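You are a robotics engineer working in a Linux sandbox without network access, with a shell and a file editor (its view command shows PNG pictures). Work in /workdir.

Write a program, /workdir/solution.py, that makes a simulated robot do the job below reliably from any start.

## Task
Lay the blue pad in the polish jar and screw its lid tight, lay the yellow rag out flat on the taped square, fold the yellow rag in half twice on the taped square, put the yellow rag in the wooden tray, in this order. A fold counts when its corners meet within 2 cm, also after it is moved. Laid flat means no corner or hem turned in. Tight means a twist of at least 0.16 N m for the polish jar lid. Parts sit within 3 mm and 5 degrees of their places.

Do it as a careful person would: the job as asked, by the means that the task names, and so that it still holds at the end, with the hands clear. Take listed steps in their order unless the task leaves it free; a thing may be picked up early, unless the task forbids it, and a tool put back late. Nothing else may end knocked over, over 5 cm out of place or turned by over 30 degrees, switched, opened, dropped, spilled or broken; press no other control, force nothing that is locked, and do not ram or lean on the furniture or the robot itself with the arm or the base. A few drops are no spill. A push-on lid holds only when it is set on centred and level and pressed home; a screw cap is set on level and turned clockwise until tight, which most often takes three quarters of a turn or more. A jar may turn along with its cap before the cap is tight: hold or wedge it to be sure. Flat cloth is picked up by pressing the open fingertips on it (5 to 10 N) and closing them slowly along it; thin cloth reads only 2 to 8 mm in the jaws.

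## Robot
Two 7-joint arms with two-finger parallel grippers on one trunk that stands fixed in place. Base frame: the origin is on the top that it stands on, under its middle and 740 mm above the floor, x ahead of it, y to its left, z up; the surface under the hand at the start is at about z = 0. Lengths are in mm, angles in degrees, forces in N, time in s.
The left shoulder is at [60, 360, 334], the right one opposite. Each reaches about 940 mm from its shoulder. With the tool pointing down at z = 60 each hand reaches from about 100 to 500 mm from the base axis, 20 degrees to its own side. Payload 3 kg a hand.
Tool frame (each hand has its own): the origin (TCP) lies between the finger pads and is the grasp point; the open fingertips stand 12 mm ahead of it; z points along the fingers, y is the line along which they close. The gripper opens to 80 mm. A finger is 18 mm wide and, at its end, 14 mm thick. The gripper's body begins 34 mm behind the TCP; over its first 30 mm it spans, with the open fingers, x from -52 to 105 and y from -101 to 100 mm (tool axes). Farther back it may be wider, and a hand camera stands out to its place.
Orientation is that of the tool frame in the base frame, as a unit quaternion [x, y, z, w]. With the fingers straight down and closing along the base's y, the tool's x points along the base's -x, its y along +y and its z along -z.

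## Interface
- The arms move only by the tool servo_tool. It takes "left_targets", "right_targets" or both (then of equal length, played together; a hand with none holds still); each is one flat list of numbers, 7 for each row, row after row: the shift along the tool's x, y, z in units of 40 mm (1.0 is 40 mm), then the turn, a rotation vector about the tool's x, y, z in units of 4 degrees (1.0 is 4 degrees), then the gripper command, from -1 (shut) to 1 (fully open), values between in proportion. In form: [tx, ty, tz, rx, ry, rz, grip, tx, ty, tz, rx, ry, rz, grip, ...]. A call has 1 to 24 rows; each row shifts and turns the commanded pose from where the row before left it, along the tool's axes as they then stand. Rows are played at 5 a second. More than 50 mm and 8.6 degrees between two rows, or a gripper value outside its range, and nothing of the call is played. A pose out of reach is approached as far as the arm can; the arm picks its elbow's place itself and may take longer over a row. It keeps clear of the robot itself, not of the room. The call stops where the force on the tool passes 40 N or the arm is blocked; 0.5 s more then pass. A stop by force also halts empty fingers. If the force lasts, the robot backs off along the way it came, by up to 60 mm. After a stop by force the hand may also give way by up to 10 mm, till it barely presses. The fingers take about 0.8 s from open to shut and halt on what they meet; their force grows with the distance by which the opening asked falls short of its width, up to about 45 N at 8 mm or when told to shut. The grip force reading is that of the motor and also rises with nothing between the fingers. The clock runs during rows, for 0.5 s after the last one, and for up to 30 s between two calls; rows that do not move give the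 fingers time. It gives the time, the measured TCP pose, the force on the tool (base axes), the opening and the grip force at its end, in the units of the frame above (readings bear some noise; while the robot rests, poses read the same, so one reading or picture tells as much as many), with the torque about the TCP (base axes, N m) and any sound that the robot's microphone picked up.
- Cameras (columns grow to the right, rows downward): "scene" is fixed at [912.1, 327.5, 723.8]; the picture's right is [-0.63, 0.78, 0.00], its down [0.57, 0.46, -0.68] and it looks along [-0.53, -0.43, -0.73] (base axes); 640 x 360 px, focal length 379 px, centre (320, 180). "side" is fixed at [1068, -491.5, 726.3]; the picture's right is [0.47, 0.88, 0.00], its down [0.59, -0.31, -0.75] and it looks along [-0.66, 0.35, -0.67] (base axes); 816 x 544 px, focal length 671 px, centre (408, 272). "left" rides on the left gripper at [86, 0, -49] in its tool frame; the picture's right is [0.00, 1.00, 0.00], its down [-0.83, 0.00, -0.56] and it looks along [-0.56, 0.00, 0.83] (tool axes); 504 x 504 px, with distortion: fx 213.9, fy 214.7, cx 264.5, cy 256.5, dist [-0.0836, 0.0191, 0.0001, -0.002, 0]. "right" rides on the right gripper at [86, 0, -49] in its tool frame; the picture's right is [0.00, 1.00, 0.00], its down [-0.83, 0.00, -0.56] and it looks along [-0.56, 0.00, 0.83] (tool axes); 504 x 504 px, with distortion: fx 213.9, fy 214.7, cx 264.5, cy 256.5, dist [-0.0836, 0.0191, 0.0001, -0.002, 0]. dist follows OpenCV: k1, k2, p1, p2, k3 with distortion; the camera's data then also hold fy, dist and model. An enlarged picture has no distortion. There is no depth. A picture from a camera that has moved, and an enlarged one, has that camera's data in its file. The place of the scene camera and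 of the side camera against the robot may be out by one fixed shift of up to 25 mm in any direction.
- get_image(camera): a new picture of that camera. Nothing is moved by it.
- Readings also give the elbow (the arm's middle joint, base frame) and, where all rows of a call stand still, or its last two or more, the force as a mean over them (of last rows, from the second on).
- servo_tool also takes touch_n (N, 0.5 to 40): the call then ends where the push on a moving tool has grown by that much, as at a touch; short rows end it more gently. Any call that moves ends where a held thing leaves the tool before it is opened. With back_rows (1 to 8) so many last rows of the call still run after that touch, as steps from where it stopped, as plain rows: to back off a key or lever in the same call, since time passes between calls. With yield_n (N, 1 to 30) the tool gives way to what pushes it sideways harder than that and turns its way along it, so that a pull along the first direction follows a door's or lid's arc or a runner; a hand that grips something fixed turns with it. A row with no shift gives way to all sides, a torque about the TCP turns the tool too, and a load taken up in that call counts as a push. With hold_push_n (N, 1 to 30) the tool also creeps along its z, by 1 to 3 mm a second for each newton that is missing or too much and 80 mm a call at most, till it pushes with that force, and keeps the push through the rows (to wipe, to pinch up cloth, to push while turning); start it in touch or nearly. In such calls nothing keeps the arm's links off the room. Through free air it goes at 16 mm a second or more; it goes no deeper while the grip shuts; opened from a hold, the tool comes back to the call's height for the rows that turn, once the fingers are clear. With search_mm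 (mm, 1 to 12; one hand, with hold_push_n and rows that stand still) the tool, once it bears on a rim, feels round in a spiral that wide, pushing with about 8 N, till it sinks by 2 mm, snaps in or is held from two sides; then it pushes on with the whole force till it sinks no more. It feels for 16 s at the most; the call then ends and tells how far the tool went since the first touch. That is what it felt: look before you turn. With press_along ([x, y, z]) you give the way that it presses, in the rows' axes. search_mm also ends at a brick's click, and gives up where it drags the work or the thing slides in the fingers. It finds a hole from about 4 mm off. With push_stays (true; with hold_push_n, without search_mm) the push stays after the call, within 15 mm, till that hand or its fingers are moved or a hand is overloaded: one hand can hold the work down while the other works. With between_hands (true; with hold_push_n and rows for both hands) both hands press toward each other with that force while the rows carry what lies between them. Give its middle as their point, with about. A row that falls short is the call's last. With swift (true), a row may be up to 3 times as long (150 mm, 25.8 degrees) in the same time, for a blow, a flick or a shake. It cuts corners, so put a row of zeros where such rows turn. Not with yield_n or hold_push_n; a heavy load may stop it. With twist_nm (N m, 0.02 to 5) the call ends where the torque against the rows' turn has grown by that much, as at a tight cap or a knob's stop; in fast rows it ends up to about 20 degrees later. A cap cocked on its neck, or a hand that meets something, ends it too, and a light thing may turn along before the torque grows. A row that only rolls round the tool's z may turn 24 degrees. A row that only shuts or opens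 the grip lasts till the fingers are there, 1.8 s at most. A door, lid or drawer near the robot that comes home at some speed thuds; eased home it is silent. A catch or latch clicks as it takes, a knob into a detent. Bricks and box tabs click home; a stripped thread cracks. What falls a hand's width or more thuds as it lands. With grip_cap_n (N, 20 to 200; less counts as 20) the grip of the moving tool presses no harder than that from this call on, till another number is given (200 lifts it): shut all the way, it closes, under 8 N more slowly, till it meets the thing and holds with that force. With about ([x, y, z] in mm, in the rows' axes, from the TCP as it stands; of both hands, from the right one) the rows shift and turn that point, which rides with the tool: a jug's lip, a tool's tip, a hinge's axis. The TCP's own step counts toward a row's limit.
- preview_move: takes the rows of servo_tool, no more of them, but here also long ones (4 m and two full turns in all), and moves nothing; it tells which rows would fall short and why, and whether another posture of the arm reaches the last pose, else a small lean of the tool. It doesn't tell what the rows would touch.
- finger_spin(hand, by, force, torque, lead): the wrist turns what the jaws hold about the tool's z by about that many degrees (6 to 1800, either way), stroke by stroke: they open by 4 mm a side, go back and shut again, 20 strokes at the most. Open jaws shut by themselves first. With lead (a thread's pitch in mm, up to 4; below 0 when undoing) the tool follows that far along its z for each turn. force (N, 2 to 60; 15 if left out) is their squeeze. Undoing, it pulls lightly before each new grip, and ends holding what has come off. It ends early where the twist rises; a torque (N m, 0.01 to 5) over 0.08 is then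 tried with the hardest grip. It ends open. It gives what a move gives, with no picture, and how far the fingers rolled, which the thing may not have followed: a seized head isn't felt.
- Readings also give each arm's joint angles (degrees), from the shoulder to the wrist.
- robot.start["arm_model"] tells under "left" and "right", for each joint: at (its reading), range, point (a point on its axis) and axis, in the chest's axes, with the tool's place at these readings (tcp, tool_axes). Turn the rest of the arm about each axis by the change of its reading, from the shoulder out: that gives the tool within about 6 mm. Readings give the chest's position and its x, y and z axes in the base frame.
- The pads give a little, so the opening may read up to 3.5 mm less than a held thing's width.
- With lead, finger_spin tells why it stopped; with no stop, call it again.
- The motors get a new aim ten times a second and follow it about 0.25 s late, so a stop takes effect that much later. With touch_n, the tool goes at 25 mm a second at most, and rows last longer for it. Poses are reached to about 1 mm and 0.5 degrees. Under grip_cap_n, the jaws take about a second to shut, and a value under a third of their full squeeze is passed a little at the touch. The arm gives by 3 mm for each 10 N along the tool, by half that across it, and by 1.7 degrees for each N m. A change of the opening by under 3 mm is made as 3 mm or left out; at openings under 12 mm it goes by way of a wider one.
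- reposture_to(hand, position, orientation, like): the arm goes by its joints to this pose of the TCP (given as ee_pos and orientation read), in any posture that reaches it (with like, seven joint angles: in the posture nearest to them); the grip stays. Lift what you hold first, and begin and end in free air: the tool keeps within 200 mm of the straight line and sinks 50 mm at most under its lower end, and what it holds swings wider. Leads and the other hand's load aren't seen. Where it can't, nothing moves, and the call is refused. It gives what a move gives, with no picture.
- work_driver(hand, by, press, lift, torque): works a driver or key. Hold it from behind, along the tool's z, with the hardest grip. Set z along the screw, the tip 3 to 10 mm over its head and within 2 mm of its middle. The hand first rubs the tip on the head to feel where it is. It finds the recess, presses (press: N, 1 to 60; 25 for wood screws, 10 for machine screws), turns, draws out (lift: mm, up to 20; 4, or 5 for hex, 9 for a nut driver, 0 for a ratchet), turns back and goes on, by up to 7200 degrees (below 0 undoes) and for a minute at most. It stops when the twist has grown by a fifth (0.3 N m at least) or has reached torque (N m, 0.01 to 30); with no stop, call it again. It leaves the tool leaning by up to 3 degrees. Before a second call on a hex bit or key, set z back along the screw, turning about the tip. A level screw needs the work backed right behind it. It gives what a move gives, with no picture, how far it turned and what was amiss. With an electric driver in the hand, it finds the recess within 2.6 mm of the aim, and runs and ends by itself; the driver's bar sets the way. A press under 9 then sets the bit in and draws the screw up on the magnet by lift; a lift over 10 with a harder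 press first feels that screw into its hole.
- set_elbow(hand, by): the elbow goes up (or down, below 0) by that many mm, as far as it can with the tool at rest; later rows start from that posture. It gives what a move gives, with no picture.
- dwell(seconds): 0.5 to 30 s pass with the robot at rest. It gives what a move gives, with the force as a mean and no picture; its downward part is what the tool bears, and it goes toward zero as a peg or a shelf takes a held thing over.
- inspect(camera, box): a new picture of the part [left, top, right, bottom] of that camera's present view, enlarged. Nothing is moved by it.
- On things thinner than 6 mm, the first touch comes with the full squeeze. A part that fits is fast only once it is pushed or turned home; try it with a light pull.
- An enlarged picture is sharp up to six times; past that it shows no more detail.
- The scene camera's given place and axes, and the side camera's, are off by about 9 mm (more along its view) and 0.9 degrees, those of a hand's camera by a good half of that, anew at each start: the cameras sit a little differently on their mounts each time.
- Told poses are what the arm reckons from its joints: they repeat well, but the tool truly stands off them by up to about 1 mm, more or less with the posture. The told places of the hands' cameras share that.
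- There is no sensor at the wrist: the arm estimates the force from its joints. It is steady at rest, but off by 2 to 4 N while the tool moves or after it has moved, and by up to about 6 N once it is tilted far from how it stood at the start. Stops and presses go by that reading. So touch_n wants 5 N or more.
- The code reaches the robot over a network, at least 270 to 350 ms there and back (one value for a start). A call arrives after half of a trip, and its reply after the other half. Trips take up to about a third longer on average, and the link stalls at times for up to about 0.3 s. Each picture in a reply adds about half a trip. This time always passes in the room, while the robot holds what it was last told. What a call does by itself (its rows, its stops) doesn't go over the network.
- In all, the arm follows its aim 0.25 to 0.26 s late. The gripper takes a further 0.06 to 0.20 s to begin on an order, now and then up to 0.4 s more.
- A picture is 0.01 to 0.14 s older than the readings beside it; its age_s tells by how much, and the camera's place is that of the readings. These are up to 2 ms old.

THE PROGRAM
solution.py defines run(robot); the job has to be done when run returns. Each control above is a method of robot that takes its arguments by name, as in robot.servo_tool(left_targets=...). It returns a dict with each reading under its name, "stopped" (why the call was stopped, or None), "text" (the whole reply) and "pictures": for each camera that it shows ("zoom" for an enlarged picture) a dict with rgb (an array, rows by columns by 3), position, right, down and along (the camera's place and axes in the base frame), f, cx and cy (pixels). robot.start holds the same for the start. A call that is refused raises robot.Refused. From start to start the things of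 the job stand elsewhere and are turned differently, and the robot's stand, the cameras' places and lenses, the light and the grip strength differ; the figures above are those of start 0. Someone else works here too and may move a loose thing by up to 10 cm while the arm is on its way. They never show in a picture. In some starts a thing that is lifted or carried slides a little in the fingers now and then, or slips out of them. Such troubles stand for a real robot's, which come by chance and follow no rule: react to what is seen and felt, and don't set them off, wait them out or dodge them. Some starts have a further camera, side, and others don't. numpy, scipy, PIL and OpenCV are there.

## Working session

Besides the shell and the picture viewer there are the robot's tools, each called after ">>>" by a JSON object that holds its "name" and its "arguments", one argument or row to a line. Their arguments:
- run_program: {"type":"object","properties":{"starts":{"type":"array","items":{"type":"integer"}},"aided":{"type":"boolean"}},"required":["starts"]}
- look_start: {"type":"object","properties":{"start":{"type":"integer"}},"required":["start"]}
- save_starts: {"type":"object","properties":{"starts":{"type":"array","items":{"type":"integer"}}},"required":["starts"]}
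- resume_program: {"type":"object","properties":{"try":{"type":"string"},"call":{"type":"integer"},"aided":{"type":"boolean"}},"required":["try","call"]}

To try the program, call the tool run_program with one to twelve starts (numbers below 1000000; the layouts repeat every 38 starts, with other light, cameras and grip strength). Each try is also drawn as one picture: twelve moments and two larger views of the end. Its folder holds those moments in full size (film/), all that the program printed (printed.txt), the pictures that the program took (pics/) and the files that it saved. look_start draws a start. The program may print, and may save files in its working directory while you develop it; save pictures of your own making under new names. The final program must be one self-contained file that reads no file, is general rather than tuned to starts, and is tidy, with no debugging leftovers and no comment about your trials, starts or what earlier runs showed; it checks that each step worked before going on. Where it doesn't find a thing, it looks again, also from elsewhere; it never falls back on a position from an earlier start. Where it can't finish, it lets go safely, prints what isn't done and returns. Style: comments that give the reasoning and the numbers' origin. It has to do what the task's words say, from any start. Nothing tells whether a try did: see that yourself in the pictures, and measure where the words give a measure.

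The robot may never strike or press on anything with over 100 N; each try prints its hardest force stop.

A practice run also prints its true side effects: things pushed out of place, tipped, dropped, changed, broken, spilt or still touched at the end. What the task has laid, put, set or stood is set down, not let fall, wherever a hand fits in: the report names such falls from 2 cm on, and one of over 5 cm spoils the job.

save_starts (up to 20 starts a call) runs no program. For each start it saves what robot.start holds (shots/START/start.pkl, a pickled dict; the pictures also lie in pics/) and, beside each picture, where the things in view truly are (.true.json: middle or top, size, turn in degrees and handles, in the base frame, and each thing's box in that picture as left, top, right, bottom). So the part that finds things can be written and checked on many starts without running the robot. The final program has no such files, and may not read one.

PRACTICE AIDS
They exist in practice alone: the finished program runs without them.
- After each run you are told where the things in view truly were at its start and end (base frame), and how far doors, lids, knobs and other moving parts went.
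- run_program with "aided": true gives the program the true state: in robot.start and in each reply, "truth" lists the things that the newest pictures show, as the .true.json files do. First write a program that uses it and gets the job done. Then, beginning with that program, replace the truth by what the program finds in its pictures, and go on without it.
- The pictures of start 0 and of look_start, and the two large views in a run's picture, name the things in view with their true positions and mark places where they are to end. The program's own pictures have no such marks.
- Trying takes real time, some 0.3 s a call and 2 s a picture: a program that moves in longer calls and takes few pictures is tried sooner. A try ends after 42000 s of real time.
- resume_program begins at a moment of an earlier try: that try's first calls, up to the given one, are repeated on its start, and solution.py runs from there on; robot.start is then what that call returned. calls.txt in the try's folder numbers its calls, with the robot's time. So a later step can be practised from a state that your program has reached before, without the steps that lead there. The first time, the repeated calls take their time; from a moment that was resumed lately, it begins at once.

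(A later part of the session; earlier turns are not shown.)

```bash
cd /workdir; ls; wc -l src/*.py; cat src/rag.py
```

```text
b.sh
build.sh
bx.sh
cams.py
cl.py
cl2.sh
devlib.py
final.py
lg.sh
lk.py
lv.py
mk_looks.py
mk_set.py
mock.py
mont.py
old
pics
pm.py
runs
shots
solution.py
sp.py
src
start0
strip.py
summ.py
t_c1.py
t_cal.py
t_close.py
t_dark.py
t_end.py
t_final.py
t_fit.py
t_fold.py
t_grip.py
t_h.py
t_half.py
t_jar.py
t_line.py
t_mid.py
t_mid2.py
t_multi.py
t_multi2.py
t_multi3.py
t_multi4.py
t_out.py
t_pair.py
t_pair2.py
t_pinch.py
t_rag.py
t_seq.py
t_side.py
t_sides.py
t_white.py
t_yel.py
t_yel2.py
t_z.py
vis.py
zm.sh
    11 src/const.py
    76 src/core0.py
    19 src/dev.py
    52 src/dev2.py
    19 src/dev3.py
    23 src/dev4.py
    22 src/e1.py
    54 src/e10.py
    43 src/e12.py
    28 src/e13.py
    57 src/e14.py
    37 src/e15.py
    44 src/e16.py
    59 src/e17.py
    34 src/e18.py
    22 src/e19.py
    18 src/e2.py
    32 src/e3.py
    16 src/e4.py
    52 src/e5.py
    49 src/e6.py
    90 src/e7.py
    14 src/e7a.py
    16 src/e8.py
    89 src/e9.py
    57 src/eyes.py
    74 src/geo.py
    18 src/head.py
    44 src/m10.py
    82 src/m11.py
    46 src/m12.py
    34 src/m13.py
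    26 src/m14.py
    21 src/m15.py
    22 src/m16.py
    25 src/m17.py
     8 src/m18.py
    10 src/m19.py
     8 src/m20.py
    10 src/m21.py
    12 src/m22.py
     8 src/m23.py
     9 src/m24.py
    10 src/m25.py
    17 src/m26.py
    31 src/m27.py
    52 src/m28.py
    16 src/m29.py
    17 src/m30.py
    26 src/m31.py
    15 src/m32.py
     1 src/m33.py
    14 src/m34.py
    30 src/m35.py
     2 src/m36.py
    14 src/m37.py
     2 src/m38.py
    17 src/m39.py
    16 src/main.py
   266 src/polish.py
   480 src/rag.py
   118 src/ragsee.py
   182 src/rig.py
   124 src/round.py
   118 src/tape.py
    67 src/view.py
    14 src/x.py
  3139 total
class Rag:
    """Flattening, folding and putting away, in the frame of the taped square."""

    HELD = 0.8  # empty jaws read 0, a thin tuft a little over 1 mm
    PINCH_Z = TIPS + 0.8  # the tips then press a single layer with the 5 to 10 N that it takes
    OPEN = 95e3  # mm2: three quarters of the flat rag
    SIDE = {"left": 1, "right": -1}
    # Out of the other hand's way and out of the picture of the square.
    PARKED = {"left": (np.array([-60.0, 430, 300]), down(-60), 80),
              "right": (np.array([-40.0, -450, 300]), down(60), 80)}

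    def __init__(self, rig, eyes, jar, board):
        self.rig, self.eyes, self.jar, self.board = rig, eyes, jar, board
        self.tray = None
        self.size = np.array(RAG_SIDES)  # along x and y, when it last lay flat
        self.folds = 0  # folds begun since then
        self.areas = []  # its areas before each spreading since it was last folded or shaken out
        self.sense = -0.5  # which way it turned the rag: 1 when it took the left side, -1 the right one
        self.handled = []  # where the jaws last let go of the rag, or failed to get it
        self.smoothings = 0  # since the last spreading

    def do(self):
        """Looks at the rag and does what it needs next. So each step is checked by the look that
        follows it, and a rag that was badly folded, moved or dropped is spread anew."""
        for hand in HANDS:
            self.rig.unwind(hand)
        self.locate_tray()
        steps = []
        for _ in range(60):
            outline = self.look()
            if self.rig.now["time"] > VAR["tmax"]: return  #dev
            step = self.next_step(outline)
            if steps[-3:] == [step] * 3:  # this step can't cope with the way the rag lies
                step = self.open_up
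            steps.append(step)
            print("  STEP", step.__name__, "stalls", self.stalls(), "ext %d" % np.abs(outline.corners).max())  #dev
            if step(outline):
                return
        raise Unfinished("the rag would not lie as it should")

    def next_step(self, outline):
        """The halves of a fold may differ by a good third of the 20 mm that are allowed, since the
        second fold adds to it; four layers take 3 mm more round their crease."""
        size = np.array(min(RAG_SIDES, RAG_SIDES[::-1], key=outline.misfit))
        if self.is_laid_out(outline, size):
            self.size = size
            return self.fold_first
        if self.folds and outline.misfit(self.size / [1, 2]) < 7.5:
            return self.fold_second
        if self.folds == 2 and outline.misfit(self.size / 2 + 3) < 10 and self.is_plain(outline.centre, 8):
            return self.put_away
        if outline.misfit(size) < 45 and size[0] > size[1] and self.smoothings < VAR["ns"]:
            return self.smooth
        return self.open_up

    def is_laid_out(self, outline, size):
        """A flat rag matches its size but for the waves in its hem, and lies within the tape's outer
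        edge (204 mm). Its long side should run along x: that way round, the skew of the first fold
        offsets the slip of the second. The limits give a little where spreading gains no more."""
        stalls = self.stalls()
        leeway = min(stalls, 5)
        return (outline.misfit(size) < 7 + leeway and np.abs(outline.corners).max() < 212 + leeway
                and (stalls > 6 or size[0] > size[1]) and (stalls > 8 or self.corners_lie_flat(outline, leeway / 2)))

    def stalls(self, limit=np.inf):
        """How many of the last spreadings gained nothing, counted while the area was under a limit."""
        last = list(itertools.takewhile(lambda area: area < limit, self.areas[::-1]))
        return sum(new < old + 5e3 for new, old in zip(last, last[1:]))

    def corners_lie_flat(self, outline, leeway):
        """From above, a corner that stands up leans outward and seems to be in its place; a fold
        would tuck it in. Seen from beside the square it moves in by half its height, and ends
        farther from where the sides meet than the 11 mm that a curved hem accounts for."""
        self.rig.travel(**{hand: (np.array([0.0, 320 * side, 300]), down(-90 * side), 80)
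                           for hand, side in self.SIDE.items()})
        excess = []
        for hand, corners in zip(HANDS, outline.corners.reshape(2, 2, 2)):
            view = self.eyes.view(hand)
            points = Outline(view, outline.grid).points
            for corner in corners:
                outward = unit(np.sign(corner - outline.centre))
                excess += [(outline.points @ outward).max() - (points @ outward).max() - 6.5,
                           np.linalg.norm(points - corner, axis=1).min() - 11]
            side_seen(self, view, outline, hand, excess)  #dev
        return max(excess) < leeway

    def is_plain(self, xy, z):
        """Whether the top layer lies flat. A flap that is turned back leaves the outline as it is,
        but its edges read about 0.09, and shadows under 0.015."""
        view = self.eyes.close_view("right", at(xy, z), 125)
        sharpest = sharpest_line(view, Grid(xy, 125, 0.5), z)
        C, t = TC(self, False); save("close", view, C=order(self, C), t=t, centre=xy); print("  line %.3f" % sharpest)  #dev
        return sharpest < 0.03

    def look(self):
        """The outline from above the square, or else from above the tray. The hand leans, so that
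        its camera looks straight down and the fingers stay out of the picture."""
        for y in (0, -300):
            self.rig.travel(right=(np.array([0.0, y + 100, 340]), down(90, 30), 80), left=self.PARKED["left"])
            self.rig.keep_posture(y)
            view = self.eyes.view("right")
            outline = Outline(view, Grid((0, y), 330), 2 + 2 * self.folds)
            seen(self, outline, view)  #dev
            if outline.area > 10e3 and outline.points[:, 1].min() > y - 320:
                return outline
        raise Unfinished("the rag can't be found")

    def locate_tray(self):
        """Looks for the tray to the right of the square, and returns the picture that shows it."""
        for place in ((30, -300), (-40, -380), (60, -150)):
            self.rig.travel(right=(at(place, 340), down(90, 30), 80))
            view = self.eyes.view("right")
            self.tray = find_tray(view, (30, -350))
            if self.tray:
                return view
        raise Unfinished("the tray can't be found")

    def holds(self, *hands):
        return all(self.rig.width(hand) > self.HELD for hand in hands)

    def hover(self, grips, z):
        """Brings the hands over their grips, one after the other so that the arms don't cross."""
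        for hand in ("right", "left"):
            if hand in grips:
                xy, yaw, opening = grips[hand]
                if not self.rig.travel(**{hand: (at(xy, z), down(yaw), opening)}):
                    return False
        return True

    def pinch(self, grips, z, creep=(0, 0)):
        """Sets the open fingers down and closes them slowly. `grips` maps hands to (place,
        yaw, opening). The hands move by `creep` while they close."""
        rig = self.rig
        widest = max(opening for _, _, opening in grips.values())

        def leg(height, limit=80, **options):
            return dict({hand: (at(xy + np.multiply(creep, 1 - min(limit / opening, 1)), z + height), down(yaw),
                                min(limit, opening)) for hand, (xy, yaw, opening) in grips.items()}, **options)

        rig.follow([leg(48)])
        for attempt in range(3):
            # A row that also moves lasts 0.2 s, so a slight bob sets the closing speed: 40 mm a second.
            closing = [leg(0.15 * (-1) ** i, limit) for i, limit in enumerate([*np.arange(widest - 8, 11, -8), 0])]
            if rig.follow([leg(13, step=20, rest=3 * (attempt > 0)), leg(6, step=4), leg(0, step=1, rest=1), *closing]):
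                break
            z += 0.8  # stopped by force: the cloth lies thicker here
        rig.follow([dict({hand: (rig.aim[hand][0] + 8 * UP, None, 0) for hand in grips}, step=2.5)])
        print("   pinch z%.1f" % z, *["w%.1f" % rig.width(h) for h in grips])  #dev

    def pick(self, grips, z=PINCH_Z, deeper=0, least=HELD):
        """Pinches; a hand that reads less than `least` tries again, pressing harder and `deeper` mm farther in."""
        if not self.hover(grips, 110):
            return False
        for attempt in range(3):
            self.pinch(grips, z - 0.7 * attempt)
            grips = {hand: (xy + deeper * heading(yaw), yaw, opening)
                     for hand, (xy, yaw, opening) in grips.items() if self.rig.width(hand) <= least}
            if not grips:
                return True
        return False

    def let_go(self, *hands):
        """Opens the jaws low over the top, and lifts the hands away."""
        rig = self.rig
        low = {hand: at(rig.aim[hand][0], min(rig.aim[hand][0][2], 60)) for hand in hands}
        self.handled = [place[:2] for place in low.values()]
        rig.follow([dict({hand: (low[hand],) for hand in hands}, step=25),
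                    dict({hand: (None, None, 60) for hand in hands}, rest=2),
                    {hand: (low[hand] + 90 * UP,) for hand in hands}])

    def can_pinch(self, hand, xy, yaw, opening):
        """Within reach, on the bench (it ends 230 mm ahead), with the gripper's body clear of the
        jar, and the fingers, which flare out by 30 mm, clear of the board and of the tray's rim."""
        fingers = xy + np.outer([-1, 0, 1], heading(yaw + 90)) * (opening / 2 + 30)
        in_tray = self.tray.inset(fingers)
        return (self.rig.reaches(hand, xy) and abs(yaw - YAW_MIDDLE[hand]) < 160 and xy[0] < 218
                and length(xy - self.jar[:2]) > 140 and self.board.inset(fingers).max() < 0
                and (in_tray.min() > 20 or in_tray.max() < -12))

    def can_spread(self, grips):
        """The grippers, 200 mm wide, work side by side, or the left one before or behind the right one,
        though not under the right elbow, which stands out ahead of its shoulder."""
        apart = grips["left"][0] - grips["right"][0]
        return (length(apart) > 190 and apart[1] > (-50 if abs(apart[0]) > 250 else 140)
                and length(grips["left"][0] - self.rig.shoulder("right")[:2] - [140, -60]) > 150
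                and all(self.can_pinch(hand, *grip) and self.tray.inset(grip[0]) < 0 for hand, grip in grips.items()))

    def was_handled(self, tip):
        return any(length(tip.place - place) < 70 for place in self.handled)

    def doubt(self, tip):
        """Against a tip's being a clean corner: a blunt angle, or having just been in the jaws."""
        return max(tip.angle - 100, 0) + 14 * self.was_handled(tip)

    def best_grips(self, outline):
        """Grips for both hands on the two tips that most likely are neighbouring corners: sharp
        ones, a side's length apart, with a straight edge between them. Costs count in degrees of
        bluntness."""
        best, is_open = (np.inf, None), outline.area > self.OPEN
        for left, right in itertools.permutations(outline.tips(), 2):
            grips = {hand: (tip.place + 12 * tip.inward, wrap(bearing(tip.inward), YAW_MIDDLE[hand]), 58)
                     for hand, tip in zip(HANDS, (left, right))}
            apart, bent = left.place - right.place, np.abs(outline.edge(left.place, right.place)[1]).max()
            over = (outline.centre - left.place) @ across(apart) > 0
            cost = (self.doubt(left) + self.doubt(right) + 1.5 * min(bent, 20)
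                    + 0.3 * max(min(RAG_SIDES) - length(apart), 0))
            if length(apart) > max(RAG_SIDES) + 15:  # opposite corners: these double the rag
                cost += np.inf if is_open else 80
            cost += 80 * (self.was_handled(left) and self.was_handled(right))  # the same again gains nothing
            # Turning an open rag over rolls the held hem up. Turning it on the same way round
            # lets each hem hang in its turn, which uncurls it.
            cost += 60 * over - 5 * self.sense * unit(apart)[0] if is_open else 8 * over
            if cost < best[0] and self.can_spread(grips):
                best = (cost, grips)
        print("  cost %.0f" % min(best[0], 999))  #dev
        return best[1]

    def open_up(self, outline):
        """One step toward a flat rag, which covers 124000 mm2. Grips on its tips would hold the
        layers of a fold together, and so they do wherever spreading keeps gaining nothing."""
        self.areas.append(outline.area)
        self.smoothings = 0
        folded = self.folds > 0 and outline.area < 75e3
        stuck = folded or self.stalls(self.OPEN) > 2 or self.stalls(112e3) > 4 or self.stalls() > 12
        grips = None if stuck else self.best_grips(outline)
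        self.folds = 0
        if grips:
            self.spread(grips)
        elif not stuck and outline.area > self.OPEN and length(outline.centre) > 15:
            self.draw_to_middle(outline)
        else:
            self.areas = []
            self.shake_out(outline, folded)

    def spread(self, grips):
        """Lifts the rag by two corners, draws it taut, hangs it over the bench's far edge so that
< truncated lines 365-367 >
...rint("  grips", *[lst([*g[0], g[1]]) for g in grips.values()])  #dev
        if not self.pick(grips, deeper=9):
            self.let_go(*HANDS)
            self.handled = [xy for xy, _, _ in grips.values()]
            return
        middle, apart = (grips["left"][0] + grips["right"][0]) / 2, grips["left"][0] - grips["right"][0]
        self.sense = unit(apart)[0]
        half = min(length(apart) / 2 - 12, 188)  # slack, or the lift pulls a corner out of the jaws
        yaws = {"left": -45, "right": 45}  # along the diagonals of the corners

        def leg(x, z, lean=0, pitch=0, slack=0, **options):
            return dict({hand: (np.array([x, side * (half - slack), z]),
                                turn((0, 1, 0), -lean) @ down(yaws[hand], pitch))
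                         for hand, side in self.SIDE.items()}, **options)

        # The hands swing round each other at an even distance until they stand side by side.
        midway = {hand: (at((middle + [120, 0]) / 2 + side * half * heading(wrap(bearing(apart), 90) / 2 + 45), 220),
                         down((grips[hand][1] + yaws[hand]) / 2)) for hand, side in self.SIDE.items()}
        lifted = rig.follow([dict({hand: (rig.aim[hand][0] + 50 * UP,) for hand in HANDS}, step=25),
                             dict(midway, step=35), leg(120, 370, step=35, rest=1)])
        if lifted and self.holds(*HANDS):
            half = 198
            rig.follow([leg(120, 370, step=3.3)], touch_n=7)
        note = "%d F%d w%.1f %.1f" % (length(rig.pos("left") - rig.pos("right")), (rig.force("right") - rig.force("left"))[1] / 2, rig.width("left"), rig.width("right"))  #dev
        if not (lifted and self.holds(*HANDS)):
            print("  taut", note, "LOST")  #dev
            return self.trail("right" if self.holds("right") else "left")
        # Taut, the grips on a short side are up to 340 mm apart and those on a long one up to 390;
        # from grips that are farther apart the rag hangs doubled.
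        taut = length(rig.pos("left") - rig.pos("right"))
        hanging = RAG_SIDES[0] if taut < 340 else RAG_SIDES[1] if taut < 390 else 280
        half = min(taut / 2 - 3, 188)
        # The hands lean outward to reach past the edge. They end tipped back, high enough for the
        # corners to unroll from the jaws, and with slack, as a taut hem would snap back and flip them.
        end, low = 28 - hanging / 2, hanging - 76
        rig.follow([leg(120, 370), leg(270, 370, 25, step=30, rest=2), leg(270, low, 25, step=25, rest=1),
                    leg(160, low - 10, step=25), leg(end + 22, 78, 0, 28, 6, step=30), leg(end, 58, 0, 28, 6, step=10)])
        print("  taut", note, "> %.1f %.1f" % (rig.width("left"), rig.width("right")))  #dev
        self.let_go(*HANDS)

    def smooth(self, outline, near=True):
        """Presses the shut fingertips on two corners and draws them to where the opposite side says
        that they belong, which takes out ridges. A stroke out over them, just clear of the top, then
        lays down a corner that stands up."""
        rig = self.rig
        self.smoothings += 1
        way, long = outline.middle(3 if near else 1)[1], max(RAG_SIDES) if outline.sides[3] < 353 else min(RAG_SIDES)
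        strokes = {}
        for hand, corner in zip(HANDS, (1, 2) if near else (0, 3)):
            side, tip = self.SIDE[hand], outline.corners[corner]
            goal = outline.corners[corner ^ 1] + way * (long + 2) + [0, 2 * side]
            yaw = -side * (48 if near else 132)
            # The hand tips outward like a ski, and more where its elbow could not fold far enough.
            axes = down(yaw, 16)
            if length(rig.within_reach(hand, at(goal, 15), axes) - at(goal, 15)):
                axes = down(yaw, 28)
            inset = VAR["inset"] * heading(yaw)
            strokes[hand] = (tip + inset, goal + inset, goal, axes)

        def leg(stage, heights, **options):
            return dict({hand: (at(stroke[stage], heights[hand]), stroke[3], 0) for hand, stroke in strokes.items()},
                        **options)

        for hand in ("right", "left"):
            if not rig.travel(**{hand: leg(0, dict.fromkeys(HANDS, 110))[hand]}):
                return
        rig.follow([leg(0, dict.fromkeys(HANDS, 45)), leg(0, dict.fromkeys(HANDS, 20), step=8, rest=1)])
        for hand in HANDS:
            rig.follow([{hand: (at(strokes[hand][0], 11),), "step": 1}], touch_n=VAR["touch"])
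        touch = {hand: rig.aim[hand][0][2] for hand in HANDS}
        note = " ".join("z%.1f F%d by%s" % (touch[h], rig.force(h)[2], lst(strokes[h][1] - strokes[h][0])) for h in HANDS)  #dev
        clear = {hand: z + VAR["skim"] for hand, z in touch.items()}
        rig.follow([leg(1, touch, step=4, rest=1)])
        print("  smooth", note, ">", *["F%d" % rig.force(h)[2] for h in HANDS])  #dev
        rig.follow([leg(1, clear, rest=1), leg(2, clear, step=6, rest=1), leg(2, dict.fromkeys(HANDS, 40), step=8),
                    leg(2, dict.fromkeys(HANDS, 120))])

    def pick_one(self, outline, tips):
        """Pinches the top layer with one hand, near the first of these tips that it can get at, or
        else in the middle. Returns the hand, or None."""
        places = [(tip.place + inset * tip.inward, tip.inward) for inset in (36, 70) for tip in tips]
        for (xy, inward), hand in itertools.product(places + [(outline.centre, (1, 0))], HANDS[::-1]):
            yaw = wrap(2 * bearing(inward), 2 * YAW_MIDDLE[hand]) / 2  # the jaws work either way round
            if self.can_pinch(hand, xy, yaw, 44):
                print("  shake", hand, lst(xy))  #dev
                if hand == "left":
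                    self.rig.travel(right=self.PARKED["right"])
                if self.pick({hand: (xy, yaw, 44)}, TIPS + 1 + (TRAY_FLOOR + 2) * (self.tray.inset(xy) > 0)):
                    return hand
                return self.let_go(hand)

    def draw_to_middle(self, outline):
        """Draws an open rag by its leading tip to where its corners can be got at."""
        shift = [15, 0] - outline.centre
        print("  DRAW", lst(shift))  #dev
        hand = self.pick_one(outline, sorted(outline.tips(), key=lambda tip: -tip.place @ shift))
        if hand:
            self.rig.move(**{hand: (at(self.rig.aim[hand][0][:2] + shift, 25),)}, step=15)
            self.let_go(hand)

    def shake_out(self, outline, folded):
        """Lifts the rag by one hand, so that it falls open. The loose corners of a fold lie to the
        near right; its other tips are creases."""
        tips = sorted(outline.tips(), key=lambda tip: tip.place.sum() if folded else self.doubt(tip))
        hand = self.pick_one(outline, tips)
        if hand:
            self.trail(hand)

    def trail(self, hand):
        """Draws the rag, which hangs from one hand, in over the bench's far edge. Its lowest
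        point, which is a corner, then lies free at the far end."""
        rig, side = self.rig, self.SIDE[hand]
        other = HANDS[hand == "left"]
        rig.move(**{other: (None, None, 80)})
        rig.travel(**{other: self.PARKED[other]})
        axes = down(-45 * side)
        rig.follow([{hand: (at(rig.aim[hand][0], max(rig.aim[hand][0][2], 250)),), "step": 30},
                    {hand: (np.array([120.0, 100 * side, 400]), axes), "step": 30},
                    {hand: (np.array([275.0, 130 * side, 370]), turn((0, 1, 0), -25) @ axes), "step": 30, "rest": 3},
                    {hand: (np.array([120.0, 30 + 80 * side, 290]), axes), "step": 30},
                    {hand: (np.array([-250.0, 90, 50]), down(-15, 20)), "step": 30}])
        print("  trail w%.1f" % rig.width(hand))  #dev
        self.let_go(hand)
        self.handled = []

    def fold_first(self, outline):
        """Lifts the rag by the middles of its near and far sides. Its halves then hang together,
        corner on corner, and are laid down as one. A full tuft reads about 2.9 mm; one much
        thinner has hold of only one half."""
        rig = self.rig
        self.folds, self.areas = 1, []
        grips = {hand: (xy - [0, 2], bearing(inward), 52)
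                 for hand, (xy, inward) in zip(HANDS, (outline.middle(1, 14), outline.middle(3, 14)))}
        if not self.pick(grips, least=2.25):
            return self.let_go(*HANDS)
        print("  w1", grips["left"][2])  #dev
        half, hang = length(grips["left"][0] - grips["right"][0]) / 2, self.size[1] / 2 + 2

        def leg(y, z, **options):
            return dict(left=(np.array([-half, y, z]), down(0)), right=(np.array([half, y, z]), down(180)), **options)

        rig.follow([dict({hand: (at(xy, hang + 32),) for hand, (xy, _, _) in grips.items()}, step=25),
                    leg(0, hang + 32, step=25), leg(-92, hang + 20, step=30, rest=3)])
        # A swing to the right makes both hems land pointing that way, so that neither turns under;
        # the hands then sink to the left, and the hems stay near y = -108.
        end = hang - 108
        rig.follow([leg(-180, hang + 12, step=48), leg(-145, hang - 21, step=49), leg(-100, hang - 40, step=49),
                    leg(end - 25, 30, step=25), leg(end, 22, step=12)])
        rig.follow([dict({hand: (None, None, 36) for hand in HANDS}, rest=1), leg(end, 70, step=18), leg(end, 130)])

    def fold_second(self, outline):
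        """The same across the first fold, by the middles of its crease and of its hems. A pinch on
        the hems would get only the upper layer. So the left hand pinches the crease and pulls, which
        raises a ridge of both layers right across, and the right hand closes on that ridge."""
        rig = self.rig
        self.folds = 2
        crease, _ = outline.middle(0, 9)
        hem, way = outline.middle(2, 21)
        yaw = bearing(way)
        if not (rig.travel(right=(at(hem - way * 60, 130), down(yaw), 44),
                           left=(at(crease + way * 60, 130), down(yaw + 180), 56))
                and rig.move(right=(at(hem, 85),), left=(at(crease, 110),))
                and self.pick({"left": (crease, yaw + 180, 56)})):
            return self.let_go(*HANDS)

        def pull(by, z, opening=None, **options):
            return dict(left=(at(crease + way * by, 44),), right=(at(hem + way * (by + 2), z), None, opening),
                        **options)

        # The right fingers straddle the ridge and ride along with the cloth while it grows.
        rig.follow([pull(0, 85, step=8), pull(8, 85, step=8, rest=3), pull(8, 25, step=15),
                    pull(34, 25, step=6, rest=3)])
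        if self.holds("left"):
            rig.follow([pull(36, 25, 32), pull(38, 25, 20), pull(40, 25, 0), dict(rest=3)])
        print("  G w%.1f %.1f" % (rig.width("left"), rig.width("right")))  #dev
        if not self.holds(*HANDS) or rig.width("right") > 9:  # the ridge reads 4 to 6 mm, a bunch 12
            return self.let_go(*HANDS)
        crease, hem = crease + way * 40, hem + way * 40
        half, hang = length(crease - hem) / 2, self.size[0] / 2 - 21  # the tufts take up 21 mm of each half

        def leg(x, z, roll=0, **options):
            # The right hand's grip lies 12 mm farther down the ridge than the left one's.
            lean, deeper = turn((0, 1, 0), roll), np.array([12, 0, 0] if roll else [0, 0, 12])
            return dict(left=(np.array([x, 30 + half, z]), lean @ down(-90)),
                        right=(np.array([x, 30 - half, z]) - deeper, lean @ down(90)), **options)

        rig.follow([dict(left=(at(crease, 55),), right=(at(hem, 43),), step=10, rest=1),
                    dict(left=(at(crease, hang + 35),), right=(at(hem, hang + 23),), step=25),
                    leg(-47, hang + 50, step=25, rest=3)])
        # The hands lean at the end, since four layers let go upright would stay standing.
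        rig.follow([leg(-135, hang + 28, step=48), leg(-100, hang - 5, step=49), leg(-55, hang - 26, step=49),
                    leg(hang - 103, 40.5, 30, step=25), leg(hang - 75, 32.5, 30, step=12)])
        rig.follow([dict({hand: (None, None, 30) for hand in HANDS}, rest=1), leg(hang - 40, 62.5, 30, step=15),
                    leg(hang - 40, 130, 30)])

    def put_away(self, outline):
        """Takes the folded rag by the middle of its last crease and draws it into the tray, crease
        first, so that the loose corners trail. True if it lies there inside the rim, still folded."""
        rig = self.rig
        self.locate_tray()
        tray, yaw = self.tray.middle, self.tray.yaw
        way = heading(yaw - 90)
        # One finger stands still on the rag, 30 mm in; the other comes from outside and scoops up
        # all four layers, which read over 4 mm in the jaws.
        edge, inward = outline.middle(3)
        grip = (edge + inward * 7, bearing(inward) - 90, 46)
        if not self.hover({"right": grip}, 90):
            return False
        self.pinch({"right": grip}, TIPS + 2.3, inward * 21)
        start = rig.aim["right"][0][:2]
        rig.move(right=(at(start, 30),), step=6)
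        print("  scoop w%.1f" % rig.width("right"))  #dev
        if rig.width("right") < 3.3:
            return self.let_go("right")

        def leg(by, z, opening=None, **options):
            return dict(right=(at(tray + way * by, z), down(yaw), opening), **options)

        # A curve over the bench lines the rag up with the tray; the hand turns as the rag trails it.
        curve = np.array([start, start + heading(-60) * 100, tray - way * 280, tray - way * 150])
        tail, legs = start + inward * 130, []
        for s in np.linspace(0, 1, 17)[1:]:
            xy = np.array([(1 - s) ** 3, 3 * s * (1 - s) ** 2, 3 * s * s * (1 - s), s ** 3]) @ curve
            tail = xy - unit(xy - tail) * 130
            legs.append(dict(right=(at(xy, 30 + 50 * max(0, 2 * s - 1)), down(bearing(xy - tail) + 90))))
        rig.follow(legs)
        # The hand stays high while the corners slip off the rim, or the upper ones would flip over.
        # It ends with the crease 10 mm short of the far wall.
        rig.follow([leg(-72, 102, step=18), leg(self.size[0] / 2 - 164, 107, step=24), leg(77, 44, step=24),
                    leg(89, 32, step=8)])
        rig.follow([leg(86, 32, 22, rest=1), leg(95, 72, step=12)])
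        view = self.locate_tray()
        outline = Outline(view, Grid(self.tray.middle, 260), TRAY_FLOOR + 6)
        seen(self, outline, view, way)  #dev
        print("  TRAY inset %d misfit %.1f" % (self.tray.inset(outline.points).min(), outline.misfit(self.size[::-1] / 2 + 3)))  #dev
        # A layer that has slid makes opposite sides unequal, by about as much as it parts the corners.
        # The misfit allows for the rounding where the two creases cross.
        return (self.tray.inset(outline.points).min() > -2 and outline.misfit(self.size[::-1] / 2 + 3) < 14
                and np.abs(outline.sides[:2] - outline.sides[2:]).max() < 12
                and self.is_plain(outline.centre, TRAY_FLOOR + 6))
```

```bash
cd /workdir; cat src/ragsee.py; cat src/m39.py; cat b.sh; cat final.py; cat src/main.py src/const.py src/head.py; sed -n 160,170p src/rag.py
```

```text
def yellowness(colours):
    """The rag reads 0.14; the top, the tape, the wood and the green board read about 0. Bright
    light washes the yellow out, so the brightness counts only up to 150 a channel."""
    red, green, blue = np.moveaxis(colours, -1, 0)
    return np.minimum(2 * green - red - blue, (red - blue) / 2) / (np.minimum(red + green + blue, 450) + 15)


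def woodiness(colours):
    """1 for the tray's brown, 0 for the grey top, the tape and the rag."""
    return np.clip((-blueness(colours) - 0.08) / 0.08, 0, 1) * (yellowness(colours) < 0.06)


Tip = namedtuple("Tip", "place inward angle")


class Outline:
    """The rag's outline in a picture from above, on a grid of 1 mm."""

    def __init__(self, view, grid, z=2.0):
        yellow = cv2.GaussianBlur(yellowness(view.plan(grid, z)), (0, 0), 1.0)
        # The edge lies at about half the rag's value; the core keeps stray specks out.
        core = ndimage.binary_opening(yellow > 0.075, iterations=2)
        mask = (yellow > 0.055) & ndimage.binary_dilation(core, iterations=12)
        contours, _ = cv2.findContours(mask.astype(np.uint8), cv2.RETR_EXTERNAL, cv2.CHAIN_APPROX_NONE)
        contour = max(contours, key=cv2.contourArea, default=np.zeros((1, 1, 2), np.int32))
        self.mask = cv2.drawContours(np.zeros(grid.shape, np.uint8), [contour], 0, 1, -1)
        self.grid, self.points = grid, grid.place(contour[:, 0, ::-1])
        self.area = float(self.mask.sum())
        self.centre = grid.place(np.argwhere(self.mask).mean(axis=0))
        self.yaw = wrap(4 * cv2.minAreaRect(self.points.astype(np.float32))[2]) / 4
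        # Counter-clockwise: far left, near left, near right, far right. Sides 0 to 3 (left, near,
        # right, far) each run from the corner of that number.
        diagonals = heading(self.yaw + np.array([45, 135, 225, 315]))
        self.corners = self.points[(self.points @ diagonals.T).argmax(axis=0)]
        # Where lines fitted to the sides meet, a curled or blurred corner would lie if it were flat.
        lines = [self.line(side) for side in range(4)]
        meets = np.array([np.cross(lines[side - 1], lines[side]) for side in range(4)])
        if np.abs(meets[:, 2]).min() > 0.9:
            self.corners = meets[:, :2] / meets[:, 2:]
        self.sides = np.linalg.norm(np.roll(self.corners, -1, axis=0) - self.corners, axis=1)

    def edge(self, a, b, share=0.8):
        """The outline's points by the middle part of the line from a to b, and how far inside it they lie."""
        along, offsets = unit(b - a), self.points - (a + b) / 2
        depths = offsets @ across(along)
        near = (np.abs(offsets @ along) < share * length(b - a) / 2) & (np.abs(depths) < 70)
        return (self.points[near], depths[near]) if near.sum() > 1 else (np.array([a, b]), np.zeros(2))

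    def line(self, side):
        points, _ = self.edge(self.corners[side], self.corners[(side + 1) % 4])
        way, point = cv2.fitLine(points.astype(np.float32), cv2.DIST_L1, 0, 0.01, 0.01).reshape(2, 2)
        return np.r_[across(way), -across(way) @ point]

    def strays(self):
        """How far the outline strays from its four straight sides."""
        corners = self.corners.astype(np.float32)
        return max(abs(cv2.pointPolygonTest(corners, point, True)) for point in self.points[::2].tolist())

    def misfit(self, size):
        """By how many mm it differs from a rectangle of this size (along x and y)."""
        return max(np.abs(self.sides - np.tile(size, 2)).max(), self.strays())

    def middle(self, side, inset=0.0):
        """The middle of a side, moved in by `inset`, and the way inward."""
        a, b = self.corners[side], self.corners[(side + 1) % 4]
        inward = across(unit(b - a))
        return (a + b) / 2 + (np.median(self.edge(a, b, 0.15)[1]) + inset) * inward, inward

    def tips(self):
        """Where the outline comes to a point: (place, way inward, angle). The angle is the
        share of a disc around the point that the rag covers."""
        radius = 30
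        offsets = np.indices((2 * radius + 1,) * 2) - radius
        disc = (np.hypot(*offsets) <= radius).astype(np.float32)
        rows, columns = np.round(self.grid.cell(self.points)).astype(int).T
        cover, x, y = (cv2.filter2D(self.mask.astype(np.float32), -1, kernel)[rows, columns]
                       for kernel in (disc, *(disc * offsets).astype(np.float32)))
        angles = 360 * cover / disc.sum()
        found = []
        for i in np.argsort(angles):
            if angles[i] < 150 and all(length(self.points[i] - tip.place) > 40 for tip in found):
                found.append(Tip(self.points[i], unit([x[i], y[i]]), float(angles[i])))
        return found


def sharpest_line(view, grid, z):
    """The contrast of the strongest fine line (under 1 mm wide, some 15 mm long) on the rag, leaving
    out 14 mm along its outline, where the layers' edges lie."""
    plan = view.plan(grid, z)
    rag = ndimage.binary_fill_holes(cv2.GaussianBlur(yellowness(plan), (0, 0), 2) > 0.06)
    inside = ndimage.binary_erosion(rag, np.ones((3, 3)), int(14 / grid.step))
    bright = np.log(plan.sum(-1) + 15)
    offsets = np.moveaxis(np.indices((61, 61)) - 30, 0, -1) * grid.step
    sharpest = 0.0
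    for angle in range(0, 180, 10):
        along, beside = np.moveaxis(offsets @ heading([angle, angle + 90]).T, -1, 0)
        narrow, wide = (np.exp(-(along / 6) ** 2 / 2 - (beside / width) ** 2 / 2) for width in (0.3, 0.6))
        lines = cv2.filter2D(bright, -1, (narrow / narrow.sum() - wide / wide.sum()).astype(np.float32))
        sharpest = max(sharpest, float(np.abs(lines * inside).max()))
    return sharpest


def find_tray(view, around):
    """The tray's rim as a Box, or None: the square with wood just inside its edge and none
    just outside. The fit is 1 when that holds all round; blur leaves about 0.8 of it."""
    grid = Grid(around, 360, 2)
    wood = woodiness(view.plan(grid, TRAY_RIM)).astype(np.float32)
    offsets = np.moveaxis(np.indices((141, 141)) - 70, 0, -1) * grid.step
    best = (0.55, None)
    for yaw in np.arange(-45, 45, 1.5):
        out = np.abs(offsets @ heading([yaw, yaw + 90]).T).max(axis=-1) - TRAY_SIDE / 2
        inside, outside = (out > -10) & (out < 0), (out > 0) & (out < 10)
        fit = cv2.filter2D(wood, -1, (inside / inside.sum() - outside / outside.sum()).astype(np.float32))
        if fit.max() > best[0]:
            best = (fit.max(), Box(grid.place(np.unravel_index(fit.argmax(), fit.shape)), TRAY_SIDE / 2, yaw))
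    return best[1]


STARTS=[0,1,2,3,4,5,9,11,12,14,18,32]
def run(robot):
    k=STARTS.index(start_no()%38); mock='mock' in os.getcwd()
    VAR.update(tmax=300,ns=2,inset=(30,45,60)[k%3],skim=(1.5,3)[k//3%2],touch=(6,6)[k//6]); print('VAR',*['%s=%s'%x for x in VAR.items()])
    try:
        g=Rig(robot); e=Eyes(g); r=Rag(g,e,at((0,330),63),Box((60,320),(115,40),0))
        if mock: globals()['find_tray']=lambda *a:Box((30,-350),120,5)
        for h in HANDS: g.unwind(h)
        r.locate_tray()
        r.open_up(r.look()); o=r.look()
        if o.area>105e3:
            r.smooth(o); o=r.look(); r.corners_lie_flat(o,0)
            if k>=6: r.smooth(o,False); r.smoothings=1
        r.locate_tray=lambda f=r.locate_tray,first=[1]: first.pop() if first else f()
        g.unwind=lambda h,f=g.unwind,first=[1,1]: first.pop() if first else f(h)
        r.do(); print('END t%d'%g.now['time'])
    except Exception: print(__import__('traceback').format_exc())
#!/bin/bash
# b.sh part... : dev build with the common parts
cd /workdir; F=""; for n in head const geo view tape rig eyes round polish ragsee rag dev dev2 dev3 main dev4 "$@"; do F="$F src/$n.py"; done; cat $F > solution.py; python mock.py ${M:-0}; tail -${T:-3} /tmp/mock_start${M:-0}/log.txt | cut -c1-170
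# builds the final solution.py (or the file named) without the development lines
import re,sys
out=[]
for n in 'head const geo view tape rig eyes round polish ragsee rag main'.split():
    lines=[l for l in open(f'/workdir/src/{n}.py').read().split('\n') if not l.rstrip().endswith('#dev')]
    out.append('\n'.join(lines).strip('\n'))
text=out[0]+'\n\n'+'\n\n\n'.join(out[1:])+'\n'
open(sys.argv[1] if len(sys.argv)>1 else '/workdir/solution.py','w').write(text)
compile(text,'solution.py','exec')
print(len(text.split('\n')),'lines; longest',max(map(len,text.split('\n'))),'; leftovers',re.findall(r'VAR|#dev|lst\(|truth',text))
def run(robot):
    rig = Rig(robot)
    undone = ["the pad in the jar and its lid tight", "the rag laid flat, folded twice and put in the tray"]
    try:
        eyes = Eyes(rig)
        rig.travel(right=Rag.PARKED["right"])
        polish = Polish(rig, eyes)
        polish.do()
        print("JAR DONE t%d" % rig.now["time"])  #dev
        undone.pop(0)
        Rag(rig, eyes, polish.places[JAR][0], polish.board).do()
        print("RAG DONE t%d" % rig.now["time"])  #dev
    except Exception as why:  # whatever went wrong, the hands must still let go and clear the work
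        print(__import__("traceback").format_exc())  #dev
        print("Not done: %s. Reason: %s" % ("; ".join(undone), why))
    rig.clear()
# Sizes in mm, measured in pictures of the things.
RAG_SIDES = (372, 334)
TRAY_SIDE, TRAY_RIM, TRAY_FLOOR = 240, 40, 6
BOARD_TOP = 12
TIPS = 12  # the fingertips' lead on the TCP


class Unfinished(Exception):
    """A step has failed for good; the text says why."""


"""Lays the pad in the polish jar and screws its lid tight; then lays the rag flat on the taped
square, folds it twice and puts it in the tray. Lengths are in mm, angles in degrees.

Everything is found with the two hand cameras, which are first fitted on the tape. Both parts of
the job are loops of looking and then doing what is needed next, so a slip, a miss or a thing
that was moved is made good by the same steps.
"""
import contextlib
import itertools
import re
from collections import namedtuple

import cv2
import numpy as np
from scipy import ndimage
from scipy.optimize import least_squares
from scipy.spatial.transform import Rotation as Rot

        return False

    def let_go(self, *hands):
        """Opens the jaws low over the top, and lifts the hands away."""
        rig = self.rig
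        low = {hand: at(rig.aim[hand][0], min(rig.aim[hand][0][2], 60)) for hand in hands}
        self.handled = [place[:2] for place in low.values()]
        rig.follow([dict({hand: (low[hand],) for hand in hands}, step=25),
                    dict({hand: (None, None, 60) for hand in hands}, rest=2),
                    {hand: (low[hand] + 90 * UP,) for hand in hands}])
```

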